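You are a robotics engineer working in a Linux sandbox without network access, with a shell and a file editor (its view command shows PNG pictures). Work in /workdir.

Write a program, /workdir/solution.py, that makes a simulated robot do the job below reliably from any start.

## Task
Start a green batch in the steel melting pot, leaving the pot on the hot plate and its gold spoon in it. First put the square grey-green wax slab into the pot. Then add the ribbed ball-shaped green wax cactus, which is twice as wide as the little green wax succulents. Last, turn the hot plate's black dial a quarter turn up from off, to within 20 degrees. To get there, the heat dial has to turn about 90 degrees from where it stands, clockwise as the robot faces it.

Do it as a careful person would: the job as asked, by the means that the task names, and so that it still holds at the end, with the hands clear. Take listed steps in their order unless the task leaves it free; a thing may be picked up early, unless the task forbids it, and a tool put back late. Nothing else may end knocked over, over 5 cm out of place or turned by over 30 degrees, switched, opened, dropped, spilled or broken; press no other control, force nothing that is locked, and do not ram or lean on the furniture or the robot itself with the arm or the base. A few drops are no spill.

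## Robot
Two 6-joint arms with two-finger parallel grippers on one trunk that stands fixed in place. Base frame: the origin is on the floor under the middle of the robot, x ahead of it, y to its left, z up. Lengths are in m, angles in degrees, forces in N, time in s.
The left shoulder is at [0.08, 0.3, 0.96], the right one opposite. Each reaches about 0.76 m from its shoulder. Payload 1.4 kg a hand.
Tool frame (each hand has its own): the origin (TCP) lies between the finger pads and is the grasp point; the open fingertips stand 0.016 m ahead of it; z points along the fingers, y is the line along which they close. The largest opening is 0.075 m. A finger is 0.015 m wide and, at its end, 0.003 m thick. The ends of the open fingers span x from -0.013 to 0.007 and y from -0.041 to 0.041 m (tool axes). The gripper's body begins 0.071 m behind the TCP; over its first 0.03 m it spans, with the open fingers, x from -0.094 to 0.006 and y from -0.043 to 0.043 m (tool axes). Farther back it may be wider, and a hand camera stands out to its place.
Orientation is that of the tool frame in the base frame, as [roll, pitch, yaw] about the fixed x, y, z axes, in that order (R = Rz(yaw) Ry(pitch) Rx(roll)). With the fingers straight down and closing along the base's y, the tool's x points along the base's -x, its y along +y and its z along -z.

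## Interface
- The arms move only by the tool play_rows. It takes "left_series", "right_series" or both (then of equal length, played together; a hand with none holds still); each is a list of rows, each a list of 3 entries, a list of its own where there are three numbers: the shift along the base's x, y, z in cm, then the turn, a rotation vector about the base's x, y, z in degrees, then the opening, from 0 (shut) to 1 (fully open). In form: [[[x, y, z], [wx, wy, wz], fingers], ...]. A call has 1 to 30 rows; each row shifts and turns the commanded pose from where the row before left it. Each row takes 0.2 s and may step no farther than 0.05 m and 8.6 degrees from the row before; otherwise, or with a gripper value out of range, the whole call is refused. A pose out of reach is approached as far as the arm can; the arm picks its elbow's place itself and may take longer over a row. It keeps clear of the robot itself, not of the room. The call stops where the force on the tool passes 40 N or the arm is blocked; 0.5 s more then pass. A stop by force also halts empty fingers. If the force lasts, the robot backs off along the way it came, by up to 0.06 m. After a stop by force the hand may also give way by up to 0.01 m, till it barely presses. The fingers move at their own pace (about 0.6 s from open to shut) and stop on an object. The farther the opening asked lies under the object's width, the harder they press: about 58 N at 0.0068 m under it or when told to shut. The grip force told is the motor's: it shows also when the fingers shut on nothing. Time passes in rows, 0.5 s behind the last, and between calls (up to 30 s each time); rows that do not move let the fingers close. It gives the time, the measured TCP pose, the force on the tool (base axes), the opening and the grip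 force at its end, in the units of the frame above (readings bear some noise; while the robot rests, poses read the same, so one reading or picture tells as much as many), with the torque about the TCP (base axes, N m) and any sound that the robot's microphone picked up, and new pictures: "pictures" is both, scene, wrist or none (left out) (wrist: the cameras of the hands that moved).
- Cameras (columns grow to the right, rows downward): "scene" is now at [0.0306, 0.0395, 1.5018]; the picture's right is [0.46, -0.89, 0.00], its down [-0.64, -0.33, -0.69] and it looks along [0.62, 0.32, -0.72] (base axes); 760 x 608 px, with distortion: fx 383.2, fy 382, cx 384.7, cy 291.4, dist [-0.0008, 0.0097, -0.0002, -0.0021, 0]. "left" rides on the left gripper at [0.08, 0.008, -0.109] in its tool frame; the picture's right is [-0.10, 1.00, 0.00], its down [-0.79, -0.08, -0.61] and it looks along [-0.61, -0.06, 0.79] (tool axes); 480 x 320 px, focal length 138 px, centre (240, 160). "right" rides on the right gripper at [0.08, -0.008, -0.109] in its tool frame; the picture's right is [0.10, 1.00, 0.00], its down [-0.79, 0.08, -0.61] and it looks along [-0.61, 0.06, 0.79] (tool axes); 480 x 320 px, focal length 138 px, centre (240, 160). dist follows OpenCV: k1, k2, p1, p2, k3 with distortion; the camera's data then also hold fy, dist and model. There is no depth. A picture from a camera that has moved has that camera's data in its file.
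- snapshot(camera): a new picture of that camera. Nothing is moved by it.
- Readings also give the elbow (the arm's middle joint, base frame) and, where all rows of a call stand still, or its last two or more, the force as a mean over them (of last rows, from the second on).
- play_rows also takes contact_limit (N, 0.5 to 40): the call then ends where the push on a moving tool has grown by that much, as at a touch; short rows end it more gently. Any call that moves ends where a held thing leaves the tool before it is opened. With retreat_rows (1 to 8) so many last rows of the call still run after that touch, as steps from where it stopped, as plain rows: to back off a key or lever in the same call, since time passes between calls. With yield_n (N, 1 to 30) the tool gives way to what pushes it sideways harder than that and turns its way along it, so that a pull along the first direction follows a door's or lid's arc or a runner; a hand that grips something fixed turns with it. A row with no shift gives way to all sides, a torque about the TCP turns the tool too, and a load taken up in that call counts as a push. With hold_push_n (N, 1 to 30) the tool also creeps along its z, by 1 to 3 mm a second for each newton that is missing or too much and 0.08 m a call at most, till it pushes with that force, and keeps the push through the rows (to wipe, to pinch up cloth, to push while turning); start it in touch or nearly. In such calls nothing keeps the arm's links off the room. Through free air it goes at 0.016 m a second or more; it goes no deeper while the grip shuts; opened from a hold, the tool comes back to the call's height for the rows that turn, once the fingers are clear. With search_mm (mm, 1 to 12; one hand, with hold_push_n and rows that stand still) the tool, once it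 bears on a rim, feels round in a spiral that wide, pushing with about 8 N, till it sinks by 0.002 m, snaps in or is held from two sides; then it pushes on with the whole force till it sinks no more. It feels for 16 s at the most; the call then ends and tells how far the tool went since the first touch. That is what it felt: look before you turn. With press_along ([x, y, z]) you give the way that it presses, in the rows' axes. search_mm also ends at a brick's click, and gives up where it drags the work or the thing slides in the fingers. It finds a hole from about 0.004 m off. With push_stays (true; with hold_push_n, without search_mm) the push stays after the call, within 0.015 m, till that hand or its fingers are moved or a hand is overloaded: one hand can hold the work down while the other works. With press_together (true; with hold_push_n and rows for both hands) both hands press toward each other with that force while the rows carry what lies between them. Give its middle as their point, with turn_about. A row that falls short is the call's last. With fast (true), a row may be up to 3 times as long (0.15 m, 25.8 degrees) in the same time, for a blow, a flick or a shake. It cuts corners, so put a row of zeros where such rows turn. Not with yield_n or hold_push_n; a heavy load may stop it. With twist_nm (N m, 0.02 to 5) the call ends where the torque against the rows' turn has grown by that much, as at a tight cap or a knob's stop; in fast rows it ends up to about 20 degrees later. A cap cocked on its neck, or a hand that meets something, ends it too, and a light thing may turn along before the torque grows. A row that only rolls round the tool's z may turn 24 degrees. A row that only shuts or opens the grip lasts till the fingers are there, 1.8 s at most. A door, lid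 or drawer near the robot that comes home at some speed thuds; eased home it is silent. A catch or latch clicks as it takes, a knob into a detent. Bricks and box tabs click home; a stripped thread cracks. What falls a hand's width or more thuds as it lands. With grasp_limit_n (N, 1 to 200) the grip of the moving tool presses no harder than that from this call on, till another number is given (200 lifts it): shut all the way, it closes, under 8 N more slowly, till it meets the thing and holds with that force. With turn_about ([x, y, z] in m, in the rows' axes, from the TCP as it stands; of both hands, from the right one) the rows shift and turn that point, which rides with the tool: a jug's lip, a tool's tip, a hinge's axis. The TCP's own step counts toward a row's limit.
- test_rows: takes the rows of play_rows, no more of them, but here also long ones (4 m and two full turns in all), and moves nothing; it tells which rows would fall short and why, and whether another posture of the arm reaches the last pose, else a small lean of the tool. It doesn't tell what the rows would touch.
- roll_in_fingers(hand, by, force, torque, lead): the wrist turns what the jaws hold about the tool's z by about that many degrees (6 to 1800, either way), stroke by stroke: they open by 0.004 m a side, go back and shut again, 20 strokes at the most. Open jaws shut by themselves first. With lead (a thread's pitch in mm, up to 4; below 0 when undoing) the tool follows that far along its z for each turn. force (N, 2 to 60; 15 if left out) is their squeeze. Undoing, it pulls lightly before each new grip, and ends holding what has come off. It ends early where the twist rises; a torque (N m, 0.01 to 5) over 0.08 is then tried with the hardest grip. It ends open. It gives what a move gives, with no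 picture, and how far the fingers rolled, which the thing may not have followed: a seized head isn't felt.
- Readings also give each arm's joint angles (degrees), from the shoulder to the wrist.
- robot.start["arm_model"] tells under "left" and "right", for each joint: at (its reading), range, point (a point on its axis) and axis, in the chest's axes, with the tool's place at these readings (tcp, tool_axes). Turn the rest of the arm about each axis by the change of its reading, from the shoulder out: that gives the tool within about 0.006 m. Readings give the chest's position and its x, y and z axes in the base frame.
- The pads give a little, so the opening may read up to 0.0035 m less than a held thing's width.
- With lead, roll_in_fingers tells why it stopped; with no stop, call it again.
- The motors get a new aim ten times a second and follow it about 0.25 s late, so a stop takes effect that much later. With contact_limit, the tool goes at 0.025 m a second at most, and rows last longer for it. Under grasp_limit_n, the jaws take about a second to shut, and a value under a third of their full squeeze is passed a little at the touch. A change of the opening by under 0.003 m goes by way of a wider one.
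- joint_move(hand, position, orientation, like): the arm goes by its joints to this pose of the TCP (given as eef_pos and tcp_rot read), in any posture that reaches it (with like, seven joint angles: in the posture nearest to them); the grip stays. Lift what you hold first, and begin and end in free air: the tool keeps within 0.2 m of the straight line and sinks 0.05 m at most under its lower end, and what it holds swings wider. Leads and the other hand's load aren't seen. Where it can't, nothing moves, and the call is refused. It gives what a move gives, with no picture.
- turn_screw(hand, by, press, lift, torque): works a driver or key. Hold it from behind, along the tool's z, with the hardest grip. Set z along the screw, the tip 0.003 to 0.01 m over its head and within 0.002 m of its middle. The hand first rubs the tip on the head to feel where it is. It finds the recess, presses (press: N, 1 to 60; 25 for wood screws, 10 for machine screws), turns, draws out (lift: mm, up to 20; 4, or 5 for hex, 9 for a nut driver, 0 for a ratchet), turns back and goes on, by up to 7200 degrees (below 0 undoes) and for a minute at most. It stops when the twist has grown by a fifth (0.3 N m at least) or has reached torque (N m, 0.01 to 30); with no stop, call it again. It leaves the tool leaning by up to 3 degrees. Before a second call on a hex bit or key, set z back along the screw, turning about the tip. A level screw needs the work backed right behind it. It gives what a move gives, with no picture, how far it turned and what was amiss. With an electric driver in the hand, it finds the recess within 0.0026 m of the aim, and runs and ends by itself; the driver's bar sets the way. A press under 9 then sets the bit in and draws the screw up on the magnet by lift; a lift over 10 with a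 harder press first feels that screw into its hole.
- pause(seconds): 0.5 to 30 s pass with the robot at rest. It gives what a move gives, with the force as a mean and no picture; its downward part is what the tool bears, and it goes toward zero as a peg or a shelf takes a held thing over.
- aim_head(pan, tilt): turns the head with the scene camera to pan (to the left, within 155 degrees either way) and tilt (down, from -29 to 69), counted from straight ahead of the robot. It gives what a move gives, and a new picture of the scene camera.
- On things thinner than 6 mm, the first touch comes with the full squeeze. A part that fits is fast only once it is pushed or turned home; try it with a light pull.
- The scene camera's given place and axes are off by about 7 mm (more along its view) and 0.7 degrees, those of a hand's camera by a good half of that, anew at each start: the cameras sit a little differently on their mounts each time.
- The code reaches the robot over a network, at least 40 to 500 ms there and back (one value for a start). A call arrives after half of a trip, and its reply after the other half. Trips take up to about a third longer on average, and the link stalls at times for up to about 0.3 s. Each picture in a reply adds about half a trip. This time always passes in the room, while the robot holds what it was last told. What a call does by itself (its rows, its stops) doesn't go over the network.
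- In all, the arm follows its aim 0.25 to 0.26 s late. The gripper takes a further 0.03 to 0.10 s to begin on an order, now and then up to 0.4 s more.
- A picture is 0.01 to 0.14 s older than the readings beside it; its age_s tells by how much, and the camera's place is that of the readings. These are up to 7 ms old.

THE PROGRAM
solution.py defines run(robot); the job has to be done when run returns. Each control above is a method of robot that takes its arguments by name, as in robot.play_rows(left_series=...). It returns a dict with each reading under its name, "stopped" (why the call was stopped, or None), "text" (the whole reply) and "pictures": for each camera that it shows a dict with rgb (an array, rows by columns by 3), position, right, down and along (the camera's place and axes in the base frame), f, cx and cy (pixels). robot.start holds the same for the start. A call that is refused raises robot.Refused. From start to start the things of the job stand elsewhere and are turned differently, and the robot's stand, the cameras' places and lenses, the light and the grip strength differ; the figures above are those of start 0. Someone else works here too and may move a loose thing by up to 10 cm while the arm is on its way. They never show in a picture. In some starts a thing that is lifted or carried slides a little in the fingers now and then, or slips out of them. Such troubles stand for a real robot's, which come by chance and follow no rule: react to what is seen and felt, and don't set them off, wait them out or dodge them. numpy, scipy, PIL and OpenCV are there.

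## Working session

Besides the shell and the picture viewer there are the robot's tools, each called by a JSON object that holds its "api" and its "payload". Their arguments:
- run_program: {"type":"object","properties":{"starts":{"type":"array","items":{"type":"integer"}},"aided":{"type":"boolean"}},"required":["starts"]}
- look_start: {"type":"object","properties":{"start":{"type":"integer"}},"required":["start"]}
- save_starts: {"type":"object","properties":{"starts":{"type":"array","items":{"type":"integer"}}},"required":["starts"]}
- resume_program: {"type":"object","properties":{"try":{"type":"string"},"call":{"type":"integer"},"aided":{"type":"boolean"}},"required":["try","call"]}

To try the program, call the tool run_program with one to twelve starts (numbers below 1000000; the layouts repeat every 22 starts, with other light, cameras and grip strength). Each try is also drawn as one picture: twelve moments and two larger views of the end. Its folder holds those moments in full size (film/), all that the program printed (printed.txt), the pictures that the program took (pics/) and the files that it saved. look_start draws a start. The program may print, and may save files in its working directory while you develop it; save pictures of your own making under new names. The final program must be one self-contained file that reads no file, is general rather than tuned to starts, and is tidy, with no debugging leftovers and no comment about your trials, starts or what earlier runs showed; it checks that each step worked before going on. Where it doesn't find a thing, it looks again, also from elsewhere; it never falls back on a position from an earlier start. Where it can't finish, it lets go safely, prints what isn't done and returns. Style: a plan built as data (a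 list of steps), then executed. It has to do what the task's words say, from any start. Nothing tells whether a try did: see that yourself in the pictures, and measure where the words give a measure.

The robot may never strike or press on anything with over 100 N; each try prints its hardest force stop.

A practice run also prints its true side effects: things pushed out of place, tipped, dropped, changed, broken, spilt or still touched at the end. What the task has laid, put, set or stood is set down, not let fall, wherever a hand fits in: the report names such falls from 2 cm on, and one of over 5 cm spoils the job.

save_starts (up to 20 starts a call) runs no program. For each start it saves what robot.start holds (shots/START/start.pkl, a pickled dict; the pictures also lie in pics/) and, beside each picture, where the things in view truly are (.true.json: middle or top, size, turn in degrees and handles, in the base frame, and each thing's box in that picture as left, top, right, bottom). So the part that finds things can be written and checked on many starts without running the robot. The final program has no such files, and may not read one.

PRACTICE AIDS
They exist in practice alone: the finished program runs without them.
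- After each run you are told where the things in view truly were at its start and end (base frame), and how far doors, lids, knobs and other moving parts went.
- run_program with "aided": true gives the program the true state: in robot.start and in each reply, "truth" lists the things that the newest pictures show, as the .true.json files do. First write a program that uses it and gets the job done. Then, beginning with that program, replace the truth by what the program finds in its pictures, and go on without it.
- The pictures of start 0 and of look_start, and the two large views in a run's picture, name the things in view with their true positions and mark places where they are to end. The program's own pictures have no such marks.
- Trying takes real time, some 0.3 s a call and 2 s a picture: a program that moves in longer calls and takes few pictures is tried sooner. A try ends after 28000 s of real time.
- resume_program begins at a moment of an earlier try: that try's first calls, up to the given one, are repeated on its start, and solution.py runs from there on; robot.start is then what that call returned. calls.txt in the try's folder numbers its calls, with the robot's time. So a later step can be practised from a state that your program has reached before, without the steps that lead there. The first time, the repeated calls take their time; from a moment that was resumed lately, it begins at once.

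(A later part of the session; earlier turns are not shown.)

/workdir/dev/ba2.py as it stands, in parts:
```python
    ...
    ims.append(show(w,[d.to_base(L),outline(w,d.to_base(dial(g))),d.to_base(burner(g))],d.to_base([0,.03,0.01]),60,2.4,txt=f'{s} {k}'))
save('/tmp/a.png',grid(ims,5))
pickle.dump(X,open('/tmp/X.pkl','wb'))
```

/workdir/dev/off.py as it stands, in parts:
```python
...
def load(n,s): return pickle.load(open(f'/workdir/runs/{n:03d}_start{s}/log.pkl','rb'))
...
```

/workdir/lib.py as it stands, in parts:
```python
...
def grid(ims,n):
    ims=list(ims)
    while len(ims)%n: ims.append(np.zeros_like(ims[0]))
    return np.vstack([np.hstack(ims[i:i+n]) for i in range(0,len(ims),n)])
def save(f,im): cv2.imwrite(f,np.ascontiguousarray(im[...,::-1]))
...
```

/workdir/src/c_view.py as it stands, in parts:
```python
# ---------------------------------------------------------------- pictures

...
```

{"api": "run_program", "payload": {"starts": [1], "aided": true}}

```text
start 1: the program ran to its end; ended at 206 s after 132 calls; force stops 0; side effects: none; picture: runs/012_start1/film.png
truly, at the start (base frame, m): grey-green wax slab middle [0.403, 0.12, 0.759], turned -45.0 degrees; steel melting pot middle [0.62, 0.248, 0.849], turned -43.0 degrees; green wax cactus middle [0.405, 0.483, 0.764], turned -37.0 degrees; heat dial middle [0.61, 0.138, 0.778], turned to 0.0 degrees (shut 0.0, open 252.0); lime wax heart middle [0.466, 0.419, 0.81], turned -156.0 degrees; flat daisy mould middle [0.484, 0.256, 0.755], turned -32.0 degrees; lime wax heart middle [0.479, 0.415, 0.803], turned 122.0 degrees; rose-shaped wax succulent middle [0.473, 0.378, 0.759], turned -45.0 degrees; pointed wax succulent middle [0.495, 0.356, 0.758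], turned -45.0 degrees; lime wax heart middle [0.478, 0.435, 0.808], turned 72.0 degrees; tulip glass of lime hearts middle [0.478, 0.423, 0.777], turned 6.0 degrees; pink heart mould middle [0.336, 0.419, 0.756], turned -42.0 degrees; plump-leaved wax succulent middle [0.526, 0.346, 0.757], turned -45.0 degrees; ochre wax heart middle [0.437, 0.435, 0.754], turned 155.0 degrees; tulip glass of sage hearts middle [0.521, 0.397, 0.777], turned -11.0 degrees; bead-leaved wax succulent middle [0.55, 0.33, 0.757], turned -45.0 degrees
truly, at the end (base frame, m): grey-green wax slab middle [0.645, 0.221, 0.829], turned -10.0 degrees; steel melting pot middle [0.62, 0.248, 0.849], turned -43.0 degrees; green wax cactus middle [0.648, 0.222, 0.853], turned -70.0 degrees; heat dial middle [0.61, 0.138, 0.778], turned to 88.8 degrees (shut 0.0, open 252.0); gloves box middle [0.52, -0.422, 0.752], turned -34.0 degrees; white tissue middle [0.551, -0.167, 0.794], its own corners [[0.514, -0.192, 0.772], [0.547, -0.209, 0.779], [0.594, -0.146, 0.784], [0.564, -0.136, 0.763]], 47% lying open; dye chips box middle [0.561, -0.459, 0.791], turned -56.0 degrees; power strip middle [0.619, -0.23, 0.767], turned -62.0 degrees; cotton wicks box middle [0.614, -0.239, 0.737], turned -37.0 degrees; hot plate plug middle [0.64, -0.205, 0.794], turned -62.0 degrees; scrap of wrapping film middle [0.616, -0.15, 0.763], turned -38.0 degrees; seven-cup succulent mould middle [0.194, 0.529, 0.836], turned -35.0 degrees; red power switch middle [0.674, -0.201, 0.785], turned to 11.0 degrees (shut -11.0, open 11.0); blue silicone tub middle [0.271, 0.617, 0.838], turned -45.0 degrees; tool case lid middle [0.246, 0.564, 0.815], turned to -0.0 degrees (shut 0.0, open 100.0); mica box middle [0.733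, -0.276, 0.8], turned -24.0 degrees
truly, parts that move: heat dial turns from 0 (shut) to 252 (open) degrees: 0 at the start, 0 to 88.8 on the way, 88.8 at the end; red power switch turns from -11 (shut) to 11 (open) degrees: 11 at the start, 11 to 11 on the way, 11 at the end; tool case lid turns from 0 (shut) to 100 (open) degrees: -0 at the start, -0 to -0 on the way, -0 at the end
Done.
```

```bash
cd /workdir; cat runs/012_start1/say.txt
```

```text
survey 45.000 [0.618,0.151,0.778] 0.8487872 [0.649,0.217,0.88]   | [0.63]
pot [-0.3,9.8,-1.3] [0.2,-2.0,2.9]   | [[0.02,0.56,0.84],[0.09,0.54,1.04],0.79,(0.71,[1.2,-0.7,-1.3])]
handle 137   | []
look 0.120 [10.9,7.3,-0.4] [0.7,-4.4,1.5]   | [[0.04],(1.0,0.98,-0.0),(1.0,0.98,-0.0)]
look 0.045 [-4.6,-2.5,-2.1] [-1.1,-2.9,1.2]   | [[0.05],(0.99,0.98,-0.002),(0.99,0.98,-0.002)]
grip 0.054 22.100 [11.9,-2.0,20.0]   | []
lifted 0.054 [11.9,-0.1,20.5]   | [('held',0.99,[0.4,0.1,0.2,0.0,-1.4,-1.3])]
pot [7.1,-1.5,-4.8] [-0.9,-0.8,5.5]   | [('held',0.77,[0.1,0.4,2.2,0.1,4.3,-0.7]),0.79,(0.78,[4.1,1.5,-3.3])]
plan [-7.6,2.6,-15.8] -0.054 -80.910 0.3491905 [13.5,0.1,21.8]   | [((-10),(32),(0))]
down 0.040 [-0.9,-3.4,1.4] [-1.0,-1.3,1.3] [-0.6,0.2,95.9]   | [('held',0.7,[0.1,-0.1,-0.4,-0.1,-0.1,0.3]),0.47,(0.77,[2.1,-0.4,-1.6])]
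down 0.012 [-1.2,-3.6,0.7] [-1.6,-0.6,1.1] [0.3,-0.5,64.7]   | [('held',0.74,[0.1,-0.2,-0.2,0.0,0.1,0.1]),(0.79,[-1.2,-3.6,0.7])]
down -0.027 [-1.4,0.4,-3.2] [-1.0,-0.9,1.3] [0.7,-0.5,27.0]   | [('held',0.74,[0.1,-0.1,-0.6,-0.1,0.2,0.4]),(0.89,[-1.4,0.4,-3.2])]
bottom [1.6,-0.4,6.7] [5.8,-0.4,-0.3]   | []
pot [2.7,0.7,0.8] [-1.6,-0.7,1.3]   | [0.79,(0.76,[2.7,0.7,-0.7])]
share 0.000 0.350   | []
look 0.120 [2.6,-1.9,1.4] [-0.5,-2.2,0.7]   | [[0.14],(0.79,0.88,0.001),(0.79,0.88,0.001)]
look 0.045 [-2.4,0.1,-1.4] [0.1,-1.7,0.8]   | [[0.17],(0.66,0.88,0.0),(0.62,0.88,0.0)]
grip 0.051 22.300 [8.9,1.2,19.1]   | []
lifted 0.051 [11.8,-0.2,21.1]   | [('held',0.64,[0.7,-0.2,3.1,-0.0,6.5,0.3])]
pot [-0.2,-0.7,-0.1] [-1.6,-0.9,-0.0]   | [('held',0.77,[-0.9,0.6,1.3,-0.1,3.8,0.3]),0.8,(0.77,[2.8,0.8,-1.6])]
plan [-7.2,3.9,-9.6] -0.035 -92.170 0.32387397 [12.3,0.5,21.6]   | [((0),(36),(0))]
down 0.040 [-1.2,0.7,1.5] [-1.4,-0.6,1.5] [-1.4,0.4,75.7]   | [('held',0.77,[0.0,-0.6,0.4,0.1,-0.2,0.0]),0.55,(0.79,[3.3,0.7,-1.5])]
down 0.012 [0.4,0.9,-0.6] [-1.7,-0.0,0.9] [0.3,-0.3,48.8]   | [('held',0.7,[0.4,0.2,-0.9,-0.1,1.3,0.4]),(0.86,[0.4,0.9,-0.6])]
down -0.017 [0.1,-1.0,-0.5] [-1.4,-1.1,1.7] [-0.9,-1.1,16.4]   | [('held',0.68,[0.0,-0.4,-1.9,0.1,-3.1,-0.2]),(0.84,[0.1,-1.0,-0.5])]
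bottom [-0.6,0.9,-0.3] [-9.8,0.3,0.0]   | []
pot [0.7,0.4,0.1] [-1.4,-0.8,1.2]   | [0.79,(0.78,[2.2,0.4,0.1])]
share 0.000 0.363   | []
dial0 [-2.9,-4.6,-2.1] [-1.8,-1.3,0.9]   | [(4,1.37)]
dial1 [0.5,-0.8,-0.7] [-1.5,-0.6,1.5]   | [(((44),(32)),(0.02)),(2,0.9)]
dial2 [0.3,-0.4,-0.1] [-1.3,-1.1,0.3]   | [(2,1.12)]
angle -2.847 [0.0]   | [0.76]
dial2 [-2.1,-1.5,0.8] [-1.3,-1.1,0.5]   | [(2,1.1)]
angle 17.878 [19.9]   | [0.77]
dial2 [1.0,1.4,-0.1] [-1.4,-0.9,0.8]   | [(2,1.14)]
angle 37.735 [38.8]   | [0.82]
dial2 [-0.4,-0.1,-0.2] [-1.2,-1.1,0.9]   | [(2,1.08)]
angle 63.953 [64.8]   | [0.68]
dial2 [1.2,0.2,0.2] [-1.4,-1.0,0.3]   | [(2,1.15)]
angle 86.897 [88.8]   | [0.81]
```

```bash
cd /workdir; mkdir -p keep; cp -r src keep/src_012; cat > dev/sheet.py <<'E'
import sys,glob,pickle,numpy as np,cv2
sys.path.insert(0,'/workdir');from lib import grid,save
# usage: sheet.py run start [tag substrings...]
L=pickle.load(open(f'/workdir/runs/{int(sys.argv[1]):03d}_start{sys.argv[2]}/log.pkl','rb'));ims=[]
for i,(t,o) in enumerate(L):
    if 'left' not in o['pictures'] or t=='cal': continue
    if sys.argv[3:] and not any((a in t) if not a[0].isdigit() else int(a.split('-')[0])<=i<=int(a.split('-')[-1]) for a in sys.argv[3:]): continue
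    im=o['pictures']['left']['rgb'][::-1,::-1][70:,90:390].copy();cv2.putText(im,f'{i} {t}',(4,14),0,.45,(255,255,0));ims.append(im)
n=min(len(ims),6 if len(ims)>12 else 4);im=grid(ims,n)
if n<6: im=cv2.resize(im,None,fx=1.4,fy=1.4,interpolation=cv2.INTER_CUBIC)
save('/tmp/a.png',im)
E
python3 dev/sheet.py 12 1 3-26
```

```text
(no output)
```

View /tmp/a.png

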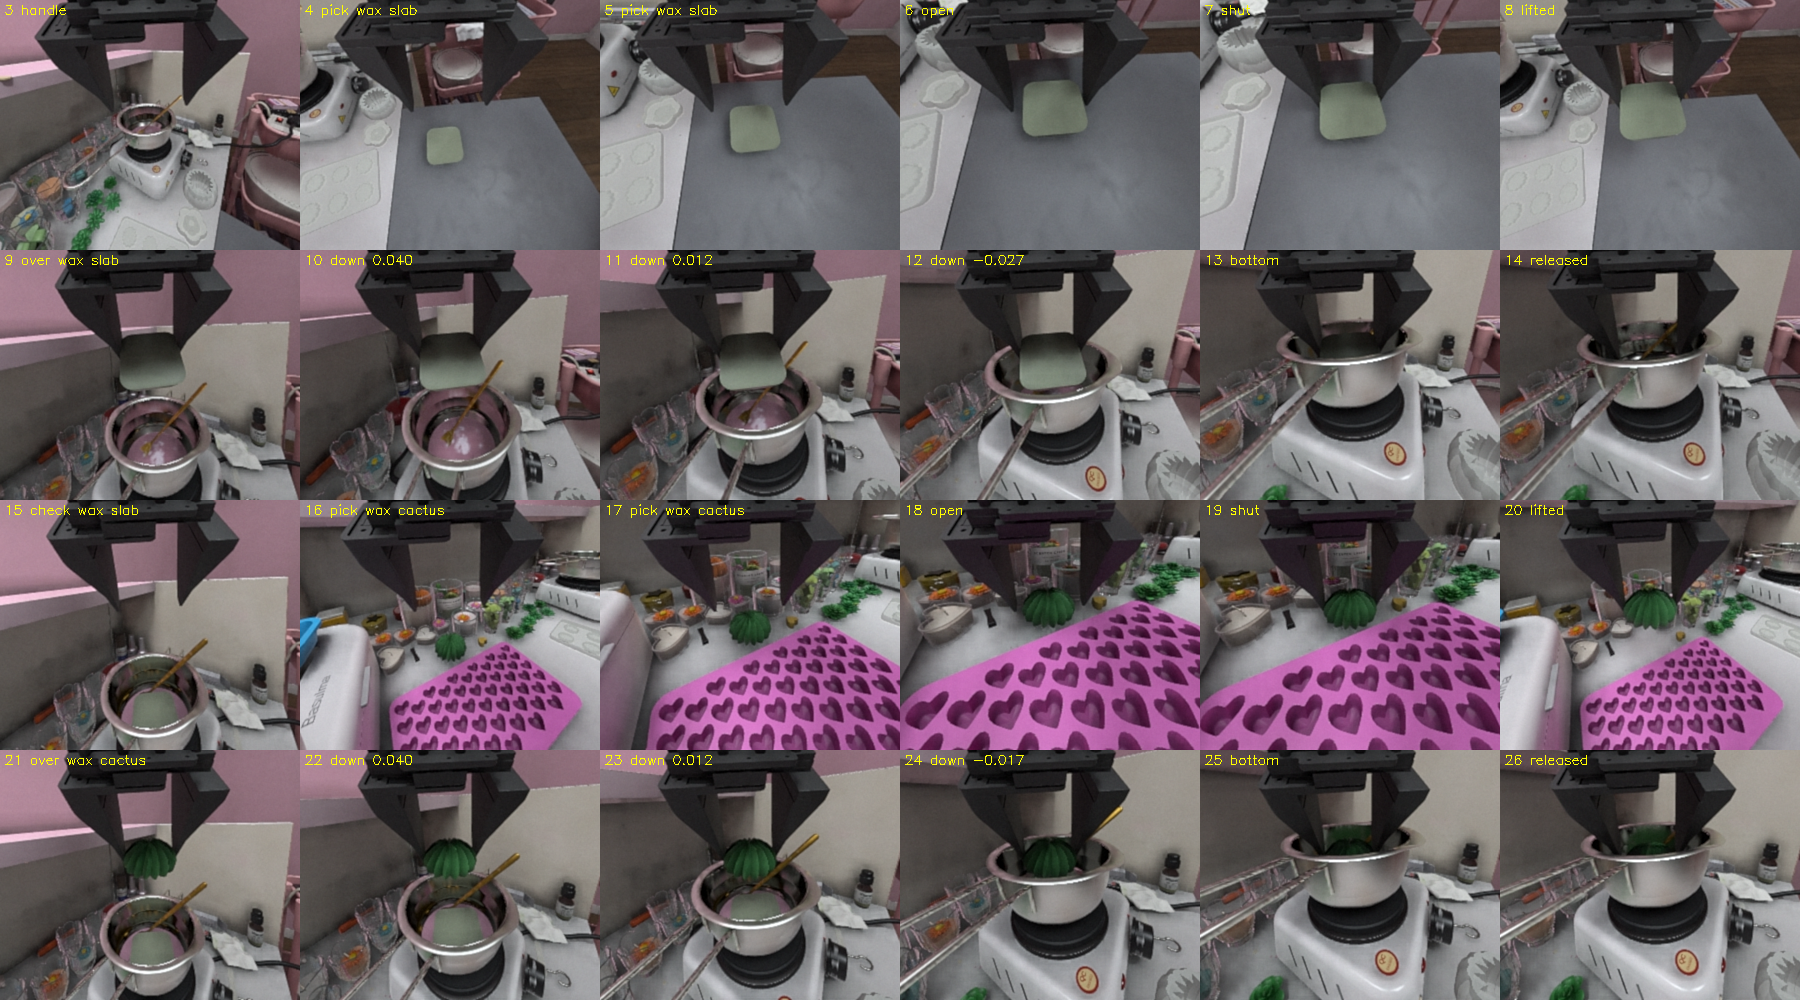

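{"api": "run_program", "payload": {"starts": [0,4,14,16,17,19], "aided": true}}

```text
start 0: the program ran to its end; ended at 278 s after 187 calls; force stops 0; side effects: none; picture: runs/013_start0/film.png
truly, at the start (base frame, m): grey-green wax slab middle [0.509, 0.085, 0.759], turned -45.0 degrees; steel melting pot middle [0.726, 0.212, 0.849], turned -43.0 degrees; green wax cactus middle [0.511, 0.448, 0.764], turned -37.0 degrees; heat dial middle [0.716, 0.103, 0.778], turned to 0.0 degrees (shut 0.0, open 252.0); pink heart mould middle [0.442, 0.384, 0.756], turned -42.0 degrees; seven-cup succulent mould middle [0.3, 0.494, 0.836], turned -35.0 degrees; rose-shaped wax succulent middle [0.579, 0.342, 0.759], turned -45.0 degrees; tulip glass of lime hearts middle [0.584, 0.387, 0.777], turned 6.0 degrees; tool case lid middle [0.352, 0.529, 0.815], turned to -0.0 degrees (shut 0.0, open 100.0); pointed wax succulent middle [0.601, 0.321, 0.758], turned -45.0 degrees; flat daisy mould middle [0.59, 0.221, 0.755], turned -32.0 degrees; black plastic spacer middle [0.484, 0.502, 0.753], turned -129.0 degrees; white tool case middle [0.352, 0.529, 0.778], turned -45.0 degrees; tulip glass of sage hearts middle [0.627, 0.362, 0.777], turned -11.0 degrees; plain white heart tealight middle [0.461, 0.527, 0.764], turned -45.0 degrees; plain white heart tealight middle [0.523, 0.503, 0.764], turned -45.0 degrees
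truly, at the end (base frame, m): grey-green wax slab middle [0.748, 0.189, 0.837], turned -24.0 degrees; steel melting pot middle [0.726, 0.212, 0.849], turned -43.0 degrees; green wax cactus middle [0.732, 0.192, 0.856], turned -79.0 degrees; heat dial middle [0.716, 0.103, 0.778], turned to 86.2 degrees (shut 0.0, open 252.0); white tissue middle [0.657, -0.203, 0.794], its own corners [[0.62, -0.227, 0.772], [0.653, -0.244, 0.779], [0.7, -0.181, 0.784], [0.67, -0.171, 0.763]], 47% lying open; seven-cup succulent mould middle [0.3, 0.494, 0.836], turned -35.0 degrees; gloves box middle [0.626, -0.457, 0.752], turned -34.0 degrees; steel weighing dish middle [0.477, 0.704, 1.01], turned -45.0 degrees; blue silicone tub middle [0.377, 0.582, 0.838], turned -45.0 degrees; tool case lid middle [0.352, 0.529, 0.815], turned to -0.0 degrees (shut 0.0, open 100.0); dye chips box middle [0.667, -0.495, 0.791], turned -56.0 degrees; power strip middle [0.725, -0.266, 0.767], turned -62.0 degrees; cotton wicks box middle [0.72, -0.274, 0.737], turned -37.0 degrees; kitchen scale tare button middle [0.19, 0.572, 0.769], slid to -0.0 (shut 0.0, open 0.002); hot plate plug middle [0.746, -0.241, 0.794], turned -62.0 degrees; white tool case middle [0.352, 0.529, 0.778], turned -45.0 degrees
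truly, parts that move: heat dial turns from 0 (shut) to 252 (open) degrees: 0 at the start, 0 to 86.4 on the way, 86.2 at the end; tool case lid turns from 0 (shut) to 100 (open) degrees: -0 at the start, -0 to -0 on the way, -0 at the end; kitchen scale tare button slides from 0 (shut) to 2 (open) mm: -0 at the start, -0 to -0 on the way, -0 at the end
Done.

start 4: the program ran to its end; ended at 297 s after 181 calls; force stops 0; side effects: none; picture: runs/013_start4/film.png
truly, at the start (base frame, m): grey-green wax slab middle [0.384, 0.009, 0.759], turned -136.0 degrees; steel melting pot middle [0.684, 0.187, 0.849], turned -36.0 degrees; green wax cactus middle [0.44, 0.448, 0.764], turned -37.0 degrees; heat dial middle [0.645, 0.103, 0.778], turned to 0.0 degrees (shut 0.0, open 252.0); pink heart mould middle [0.371, 0.384, 0.756], turned -42.0 degrees; rose-shaped wax succulent middle [0.508, 0.342, 0.759], turned -45.0 degrees; sage wax heart middle [0.546, 0.359, 0.803], turned 144.0 degrees; ochre wax heart middle [0.472, 0.399, 0.754], turned 155.0 degrees; tulip glass of lime hearts middle [0.513, 0.387, 0.777], turned 6.0 degrees; pointed wax succulent middle [0.531, 0.321, 0.758], turned -45.0 degrees; sage wax heart middle [0.557, 0.352, 0.801], turned -144.0 degrees; flat daisy mould middle [0.519, 0.221, 0.755], turned -32.0 degrees; tulip glass of sage hearts middle [0.556, 0.362, 0.777], turned -11.0 degrees; orange daisy glass candle middle [0.499, 0.436, 0.771], turned -45.0 degrees; plump-leaved wax succulent middle [0.562, 0.31, 0.757], turned -45.0 degrees; bead-leaved wax succulent middle [0.586, 0.294, 0.757], turned -45.0 degrees
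truly, at the end (base frame, m): grey-green wax slab middle [0.709, 0.166, 0.829], turned -106.0 degrees; steel melting pot middle [0.678, 0.184, 0.849], turned -29.0 degrees; green wax cactus middle [0.719, 0.166, 0.853], turned -73.0 degrees; heat dial middle [0.644, 0.103, 0.778], turned to 90.9 degrees (shut 0.0, open 252.0); white tissue middle [0.586, -0.203, 0.794], its own corners [[0.549, -0.227, 0.772], [0.582, -0.244, 0.779], [0.629, -0.181, 0.784], [0.599, -0.171, 0.763]], 47% lying open; seven-cup succulent mould middle [0.229, 0.494, 0.836], turned -35.0 degrees; gloves box middle [0.555, -0.457, 0.752], turned -34.0 degrees; steel weighing dish middle [0.407, 0.704, 1.01], turned -45.0 degrees; blue silicone tub middle [0.306, 0.582, 0.838], turned -45.0 degrees; tool case lid middle [0.282, 0.529, 0.815], turned to -0.0 degrees (shut 0.0, open 100.0); power strip middle [0.654, -0.266, 0.767], turned -62.0 degrees; cotton wicks box middle [0.649, -0.274, 0.737], turned -37.0 degrees; dye chips box middle [0.596, -0.495, 0.791], turned -56.0 degrees; hot plate plug middle [0.675, -0.241, 0.794], turned -62.0 degrees; scrap of wrapping film middle [0.652, -0.186, 0.763], turned -38.0 degrees; white tool case middle [0.281, 0.529, 0.778], turned -45.0 degrees
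truly, parts that move: heat dial turns from 0 (shut) to 252 (open) degrees: 0 at the start, 0 to 105.1 on the way, 90.9 at the end; tool case lid turns from 0 (shut) to 100 (open) degrees: -0 at the start, -0 to -0 on the way, -0 at the end; red power switch turns from -11 (shut) to 11 (open) degrees: 11 at the start, 11 to 11 on the way, 11 at the end
Done.

start 14: the program ran to its end; ended at 224 s after 155 calls; force stops 0; side effects: none; picture: runs/013_start14/film.png
truly, at the start (base frame, m): grey-green wax slab middle [0.378, 0.103, 0.759], turned 60.0 degrees; steel melting pot middle [0.621, 0.236, 0.849], turned 27.0 degrees; green wax cactus middle [0.405, 0.483, 0.764], turned -37.0 degrees; heat dial middle [0.61, 0.138, 0.778], turned to 0.0 degrees (shut 0.0, open 252.0); lime wax heart middle [0.466, 0.419, 0.81], turned -156.0 degrees; lime wax heart middle [0.479, 0.415, 0.803], turned 122.0 degrees; flat daisy mould middle [0.484, 0.256, 0.755], turned -32.0 degrees; rose-shaped wax succulent middle [0.473, 0.378, 0.759], turned -45.0 degrees; pointed wax succulent middle [0.495, 0.356, 0.758], turned -45.0 degrees; lime wax heart middle [0.478, 0.435, 0.808], turned 72.0 degrees; tulip glass of lime hearts middle [0.478, 0.423, 0.777], turned 6.0 degrees; pink heart mould middle [0.336, 0.419, 0.756], turned -42.0 degrees; plump-leaved wax succulent middle [0.526, 0.346, 0.757], turned -45.0 degrees; ochre wax heart middle [0.437, 0.435, 0.754], turned 155.0 degrees; tulip glass of sage hearts middle [0.521, 0.397, 0.777], turned -11.0 degrees; bead-leaved wax succulent middle [0.55, 0.33, 0.757], turned -45.0 degrees
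truly, at the end (base frame, m): grey-green wax slab middle [0.651, 0.25, 0.835], turned 126.0 degrees; steel melting pot middle [0.621, 0.236, 0.849], turned 27.0 degrees; green wax cactus middle [0.643, 0.245, 0.856], turned -38.0 degrees; heat dial middle [0.61, 0.138, 0.778], turned to 85.0 degrees (shut 0.0, open 252.0); gloves box middle [0.52, -0.422, 0.752], turned -34.0 degrees; white tissue middle [0.551, -0.167, 0.794], its own corners [[0.514, -0.192, 0.772], [0.547, -0.209, 0.779], [0.594, -0.146, 0.784], [0.564, -0.136, 0.763]], 47% lying open; dye chips box middle [0.561, -0.459, 0.791], turned -56.0 degrees; power strip middle [0.619, -0.23, 0.767], turned -62.0 degrees; cotton wicks box middle [0.614, -0.239, 0.737], turned -37.0 degrees; hot plate plug middle [0.64, -0.205, 0.794], turned -62.0 degrees; scrap of wrapping film middle [0.616, -0.15, 0.763], turned -38.0 degrees; seven-cup succulent mould middle [0.194, 0.529, 0.836], turned -35.0 degrees; red power switch middle [0.674, -0.201, 0.785], turned to 11.0 degrees (shut -11.0, open 11.0); blue silicone tub middle [0.271, 0.617, 0.838], turned -45.0 degrees; tool case lid middle [0.246, 0.564, 0.815], turned to -0.0 degrees (shut 0.0, open 100.0); mica box middle [0.733, -0.276, 0.8], turned -24.0 degrees
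truly, parts that move: heat dial turns from 0 (shut) to 252 (open) degrees: 0 at the start, 0 to 85 on the way, 85 at the end; red power switch turns from -11 (shut) to 11 (open) degrees: 11 at the start, 11 to 11 on the way, 11 at the end; tool case lid turns from 0 (shut) to 100 (open) degrees: -0 at the start, -0 to -0 on the way, -0 at the end
Done.

start 16: the program ran to its end; ended at 180 s after 130 calls; force stops 0; side effects: none; picture: runs/013_start16/film.png
truly, at the start (base frame, m): grey-green wax slab middle [0.325, 0.054, 0.759], turned 147.0 degrees; steel melting pot middle [0.634, 0.236, 0.849], turned -5.0 degrees; green wax cactus middle [0.405, 0.483, 0.764], turned -37.0 degrees; heat dial middle [0.61, 0.138, 0.778], turned to 0.0 degrees (shut 0.0, open 252.0); lime wax heart middle [0.466, 0.419, 0.81], turned -156.0 degrees; flat daisy mould middle [0.484, 0.256, 0.755], turned -32.0 degrees; lime wax heart middle [0.479, 0.415, 0.803], turned 122.0 degrees; rose-shaped wax succulent middle [0.473, 0.378, 0.759], turned -45.0 degrees; pointed wax succulent middle [0.495, 0.356, 0.758], turned -45.0 degrees; lime wax heart middle [0.478, 0.435, 0.808], turned 72.0 degrees; tulip glass of lime hearts middle [0.478, 0.423, 0.777], turned 6.0 degrees; plump-leaved wax succulent middle [0.526, 0.346, 0.757], turned -45.0 degrees; pink heart mould middle [0.336, 0.419, 0.756], turned -42.0 degrees; ochre wax heart middle [0.437, 0.435, 0.754], turned 155.0 degrees; tulip glass of sage hearts middle [0.521, 0.397, 0.777], turned -11.0 degrees; bead-leaved wax succulent middle [0.55, 0.33, 0.757], turned -45.0 degrees
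truly, at the end (base frame, m): grey-green wax slab middle [0.673, 0.232, 0.843], turned 175.0 degrees; steel melting pot middle [0.634, 0.236, 0.849], turned -5.0 degrees; green wax cactus middle [0.388, 0.474, 0.77], turned -76.0 degrees; heat dial middle [0.61, 0.138, 0.778], turned to 0.0 degrees (shut 0.0, open 252.0); pink heart mould middle [0.336, 0.419, 0.756], turned -42.0 degrees; lime wax heart middle [0.466, 0.419, 0.81], turned -156.0 degrees; lime wax heart middle [0.478, 0.435, 0.808], turned 72.0 degrees; ochre wax heart middle [0.437, 0.435, 0.754], turned 155.0 degrees; lime wax heart middle [0.479, 0.415, 0.803], turned 122.0 degrees; black plastic spacer middle [0.378, 0.538, 0.753], turned -129.0 degrees; orange daisy glass candle middle [0.463, 0.472, 0.771], turned -45.0 degrees; plain white heart tealight middle [0.417, 0.539, 0.764], turned -45.0 degrees; tulip glass of lime hearts middle [0.478, 0.423, 0.777], turned 6.0 degrees; plain white heart tealight middle [0.355, 0.563, 0.764], turned -45.0 degrees; pink daisy heart tealight middle [0.454, 0.52, 0.764], turned -45.0 degrees; tool case lid middle [0.246, 0.564, 0.815], turned to -0.0 degrees (shut 0.0, open 100.0)
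truly, parts that move: heat dial turns from 0 (shut) to 252 (open) degrees: 0 at the start, 0 to 0 on the way, 0 at the end; red power switch turns from -11 (shut) to 11 (open) degrees: 11 at the start, 11 to 11 on the way, 11 at the end; tool case lid turns from 0 (shut) to 100 (open) degrees: -0 at the start, -0 to -0 on the way, -0 at the end
Stopped, because the wax cactus could not be picked up. Not done: put the cactus into the pot; turn the dial a quarter turn up; take the hand away.

start 17: the program ran to its end; ended at 75 s after 57 calls; force stops 0; side effects: none; picture: runs/013_start17/film.png
truly, at the start (base frame, m): grey-green wax slab middle [0.381, 0.185, 0.759], turned 169.0 degrees; steel melting pot middle [0.667, 0.345, 0.849], turned -1.0 degrees; green wax cactus middle [0.44, 0.589, 0.764], turned -37.0 degrees; heat dial middle [0.645, 0.244, 0.778], turned to 0.0 degrees (shut 0.0, open 252.0); flat daisy mould middle [0.519, 0.362, 0.755], turned -32.0 degrees; small flower mould middle [0.543, 0.284, 0.756], turned -20.0 degrees; gloves box middle [0.555, -0.316, 0.752], turned -34.0 degrees; dye chips box middle [0.596, -0.353, 0.791], turned -56.0 degrees; cactus mould middle [0.584, 0.247, 0.769], turned -45.0 degrees; pointed wax succulent middle [0.531, 0.462, 0.758], turned -45.0 degrees; rose-shaped wax succulent middle [0.508, 0.484, 0.759], turned -45.0 degrees; lime wax heart middle [0.501, 0.526, 0.81], turned -156.0 degrees; plump-leaved wax succulent middle [0.562, 0.452, 0.757], turned -45.0 degrees; sage wax heart middle [0.546, 0.501, 0.803], turned 144.0 degrees; lime wax heart middle [0.514, 0.521, 0.803], turned 122.0 degrees; sage wax heart middle [0.557, 0.494, 0.801], turned -144.0 degrees
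truly, at the end (base frame, m): grey-green wax slab middle [0.705, 0.34, 0.845], turned -159.0 degrees; steel melting pot middle [0.667, 0.344, 0.849], turned 0.0 degrees; green wax cactus middle [0.44, 0.589, 0.764], turned -37.0 degrees; heat dial middle [0.645, 0.244, 0.778], turned to 0.0 degrees (shut 0.0, open 252.0); pink heart mould middle [0.371, 0.525, 0.756], turned -42.0 degrees; seven-cup succulent mould middle [0.229, 0.635, 0.836], turned -35.0 degrees; tool case lid middle [0.282, 0.67, 0.815], turned to -0.0 degrees (shut 0.0, open 100.0); lime wax heart middle [0.501, 0.526, 0.81], turned -156.0 degrees; ochre wax heart middle [0.472, 0.541, 0.754], turned 155.0 degrees; black plastic spacer middle [0.413, 0.644, 0.753], turned -129.0 degrees; white tool case middle [0.281, 0.67, 0.778], turned -45.0 degrees; lime wax heart middle [0.513, 0.541, 0.808], turned 72.0 degrees; lime wax heart middle [0.514, 0.521, 0.803], turned 122.0 degrees; plain white heart tealight middle [0.391, 0.669, 0.764], turned -45.0 degrees; orange daisy glass candle middle [0.499, 0.578, 0.771], turned -45.0 degrees; plain white heart tealight middle [0.452, 0.645, 0.764], turned -45.0 degrees
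truly, parts that move: heat dial turns from 0 (shut) to 252 (open) degrees: 0 at the start, 0 to 0 on the way, 0 at the end; tool case lid turns from 0 (shut) to 100 (open) degrees: -0 at the start, -0 to -0 on the way, -0 at the end; red power switch turns from -11 (shut) to 11 (open) degrees: 11 at the start, 11 to 11 on the way, 11 at the end
Stopped, because the arm was stopped. Not done: put the cactus into the pot; turn the dial a quarter turn up; take the hand away.

start 19: the program ran to its end; ended at 226 s after 161 calls; force stops 0; side effects: none; picture: runs/013_start19/film.png
truly, at the start (base frame, m): grey-green wax slab middle [0.334, 0.233, 0.759], turned -50.0 degrees; steel melting pot middle [0.681, 0.329, 0.849], turned -51.0 degrees; green wax cactus middle [0.44, 0.589, 0.764], turned -37.0 degrees; heat dial middle [0.645, 0.244, 0.778], turned to 0.0 degrees (shut 0.0, open 252.0); flat daisy mould middle [0.519, 0.362, 0.755], turned -32.0 degrees; small flower mould middle [0.543, 0.284, 0.756], turned -20.0 degrees; gloves box middle [0.555, -0.316, 0.752], turned -34.0 degrees; dye chips box middle [0.596, -0.353, 0.791], turned -56.0 degrees; cactus mould middle [0.584, 0.247, 0.769], turned -45.0 degrees; pointed wax succulent middle [0.531, 0.462, 0.758], turned -45.0 degrees; rose-shaped wax succulent middle [0.508, 0.484, 0.759], turned -45.0 degrees; plump-leaved wax succulent middle [0.562, 0.452, 0.757], turned -45.0 degrees; lime wax heart middle [0.501, 0.526, 0.81], turned -156.0 degrees; sage wax heart middle [0.546, 0.501, 0.803], turned 144.0 degrees; lime wax heart middle [0.514, 0.521, 0.803], turned 122.0 degrees; pink heart mould middle [0.371, 0.525, 0.756], turned -42.0 degrees
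truly, at the end (base frame, m): grey-green wax slab middle [0.701, 0.302, 0.834], turned -32.0 degrees; steel melting pot middle [0.681, 0.329, 0.849], turned -51.0 degrees; green wax cactus middle [0.705, 0.295, 0.858], turned -78.0 degrees; heat dial middle [0.645, 0.244, 0.778], turned to 90.1 degrees (shut 0.0, open 252.0); gloves box middle [0.555, -0.316, 0.752], turned -34.0 degrees; dye chips box middle [0.596, -0.353, 0.791], turned -56.0 degrees; seven-cup succulent mould middle [0.229, 0.635, 0.836], turned -35.0 degrees; white tissue middle [0.586, -0.061, 0.794], its own corners [[0.549, -0.086, 0.772], [0.582, -0.103, 0.779], [0.629, -0.04, 0.784], [0.599, -0.03, 0.763]], 47% lying open; power strip middle [0.654, -0.124, 0.767], turned -62.0 degrees; cotton wicks box middle [0.649, -0.133, 0.737], turned -37.0 degrees; tool case lid middle [0.282, 0.67, 0.815], turned to -0.0 degrees (shut 0.0, open 100.0); hot plate plug middle [0.675, -0.099, 0.794], turned -62.0 degrees; blue silicone tub middle [0.306, 0.723, 0.838], turned -45.0 degrees; steel weighing dish middle [0.407, 0.845, 1.01], turned -45.0 degrees; white tool case middle [0.281, 0.67, 0.778], turned -45.0 degrees; pink heart mould middle [0.371, 0.525, 0.756], turned -42.0 degrees
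truly, parts that move: heat dial turns from 0 (shut) to 252 (open) degrees: 0 at the start, 0 to 90.1 on the way, 90.1 at the end; tool case lid turns from 0 (shut) to 100 (open) degrees: -0 at the start, -0 to -0 on the way, -0 at the end
Done.
```

```bash
cd /workdir; for s in 16 17; do echo == $s; cut -c1-200 runs/013_start$s/say.txt; done; tail -5 runs/013_start17/calls.txt | cut -c1-400; python3 dev/sheet.py 13 16 9-50
```

```text
== 16
survey 45.500 [0.633,0.148,0.778] 0.8823069 [0.69,0.235,0.88]   | [0.68]
pot [-16.1,-6.4,6.9] [0.1,4.4,2.1]   | [[0.02,0.77,0.85],[0.08,0.38,1.0],0.85,(0.85,[0.4,-0.4,0.9])]
handle 175   | []
look 0.120 [-9.2,-21.9,1.8] [0.6,-2.4,-1.2]   | [[0.02],(0.98,0.97,0.002),(0.44,0.56,0.0)]
look 0.045 [-9.3,3.9,-4.0] [3.5,0.8,1.1]   | [[0.04],(0.98,0.99,-0.002),(0.98,0.99,-0.002)]
look 0.045 [1.9,1.1,2.3] [5.9,-0.2,1.7]   | [[0.04],(0.95,0.99,0.0),(0.95,0.99,0.0)]
grip 0.054 23.000 [9.3,0.6,19.7]   | []
lifted 0.054 [9.1,-0.4,22.0]   | [('held',0.93,[0.3,-0.5,2.0,-0.2,-1.4,0.2])]
pot [3.5,5.1,6.0] [0.3,4.1,2.0]   | [('held',0.73,[-0.2,0.0,2.0,0.0,3.0,0.0]),0.83,(0.81,[-1.0,-0.9,1.5])]
plan [-4.2,0.4,-15.1] -0.054 -53.044 0.20282952 [10.1,-0.4,23.5]   | [((0),(36),(0))]
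down 0.040 [13.4,-1.6,9.9] [0.9,6.0,4.7] [-0.6,-0.1,94.2]   | [('held',0.7,[-0.4,0.2,0.7,-0.1,-0.9,-0.1]),0.52,(0.74,[2.9,-0.1,-0.6])]
down 0.012 [1.5,-0.5,-9.2] [-0.4,5.1,4.0] [0.9,-0.1,68.2]   | [('held',0.63,[0.1,-0.2,-1.0,-0.1,0.1,0.3]),(0.42,[1.5,-0.5,-9.2])]
down -0.027 [-6.3,-2.3,-2.6] [0.1,4.5,2.8] [-0.3,0.9,27.2]   | [('held',0.72,[0.5,0.0,-0.5,0.1,1.3,-0.5]),(0.8,[-6.3,-2.3,-2.6])]
bottom [0.7,-0.6,3.6] [13.0,-1.4,0.3]   | []
pot [-11.9,5.6,-2.3] [0.0,3.5,3.6]   | [0.77,(0.73,[-2.9,-1.9,2.2])]
share 0.005 0.394   | []
look 0.120 [-18.0,6.0,13.6] [-2.9,3.9,2.8]   | [[0.06],(0.76,0.87,0.014),(0.79,0.87,0.014)]
look 0.045 [-0.1,1.5,-0.4] [-3.3,3.2,2.3]   | [[0.08],(0.74,0.89,0.013),(0.73,0.88,0.013)]
grip 0.051 22.100 [4.9,0.5,18.4]   | []
the wax cactus slipped out None   | []
look 0.120 [-11.2,5.0,14.6] [-1.4,2.2,0.7]   | [[0.09,0.44,0.87],[0.1],(0.79,0.89,0.014),(0.82,0.89,0.015)]
look 0.045 [-4.9,0.5,-2.3] [-2.4,3.5,1.8]   | [[0.06],(0.68,0.87,0.012),(0.68,0.87,0.012)]
grip 0.049 23.500 [8.8,-0.7,18.5]   | []
the wax cactus slipped out None   | []
look 0.120 [-19.0,-0.5,17.3] [-3.3,3.5,2.9]   | [[0.25,0.42,0.89],[0.19],(0.57,0.78,0.017),(0.57,0.78,0.017)]
look 0.045 None [-3.1,3.5,2.6]   | [[0.14],(0.5,0.85,0.007),(0.42,0.8,0.014)]
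look 0.120 None [-3.1,3.1,3.0]   | [[0.25,0.44,0.89],[0.19],(0.43,0.84,0.013),(0.43,0.83,0.013)]
look 0.120 None [-2.6,3.4,2.4]   | [[0.25,0.44,0.87],[0.2],(0.44,0.86,0.01),(0.41,0.85,0.009)]
look 0.120 None [-2.9,3.4,2.9]   | [[0.25,0.44,0.87],[0.21],(0.38,0.84,0.01),(0.4,0.84,0.01)]
== 17
survey 44.750 [0.654,0.244,0.778] 0.93063015 [0.708,0.335,0.88]   | [0.85]
pot [1.7,12.5,-11.1] [2.4,-5.1,-1.5]   | [[0.02,0.56,0.93],[0.09,0.47],0.78,(0.7,[0.2,0.5,-0.6])]
handle 181   | []
look 0.120 [-3.7,11.9,-3.1] [-1.0,-2.9,-2.0]   | [[0.04],(0.97,0.98,-0.003),(0.96,0.98,-0.003)]
look 0.045 [3.8,-0.8,0.6] [-1.2,-4.5,-2.9]   | [[0.06],(0.96,1.0,-0.002),(0.96,1.0,-0.002)]
grip 0.054 25.400 [12.0,-2.6,19.5]   | []
lifted 0.054 [12.0,-0.5,19.6]   | [('held',0.94,[-0.1,-0.4,0.2,0.0,0.1,-0.4])]
pot [11.2,-3.8,-3.7] [2.0,-4.3,-1.2]   | [('held',0.65,[0.3,0.1,3.3,0.1,4.7,-1.0]),0.86,(0.78,[2.2,0.7,-0.7])]
plan [-3.0,-0.7,-4.1] -0.047 -43.410 0.23937711 [13.8,-0.6,21.9]   | [((20),(56),(0))]
down 0.040 [7.0,-1.5,-0.5] [1.6,-2.7,-6.0] [1.5,-0.5,90.0]   | [('held',0.72,[0.3,0.5,-0.1,-0.0,-0.7,-0.3]),0.76,(0.73,[-0.5,0.0,1.0])]
down 0.012 [-1.0,1.9,-1.6] [3.0,-3.3,-5.4] [-0.3,-0.1,58.9]   | [('held',0.75,[-1.5,-0.0,-0.3,0.2,-0.1,0.0]),(0.69,[-1.0,1.9,-1.6])]
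down -0.023 False [2.3,-4.8,-3.5] [0.5,0.8,18.6]   | [('held',0.48,[-0.1,-1.1,-3.2,-0.3,1.3,1.1]),(0.29,[4.3,0.2,-4.7])]
bottom [-1.4,-0.2,-7.3] [-16.5,0.3,-0.8]   | []
pot [-0.4,-0.4,-5.8] [2.4,-6.0,-3.0]   | [0.8,(0.74,[4.1,1.1,-2.8])]
share 0.000 0.144   | []
53 66.8 s play_rows
54 69.0 s play_rows
55 69.0 s snapshot
56 70.8 s play_rows
57 74.8 s play_rows
```

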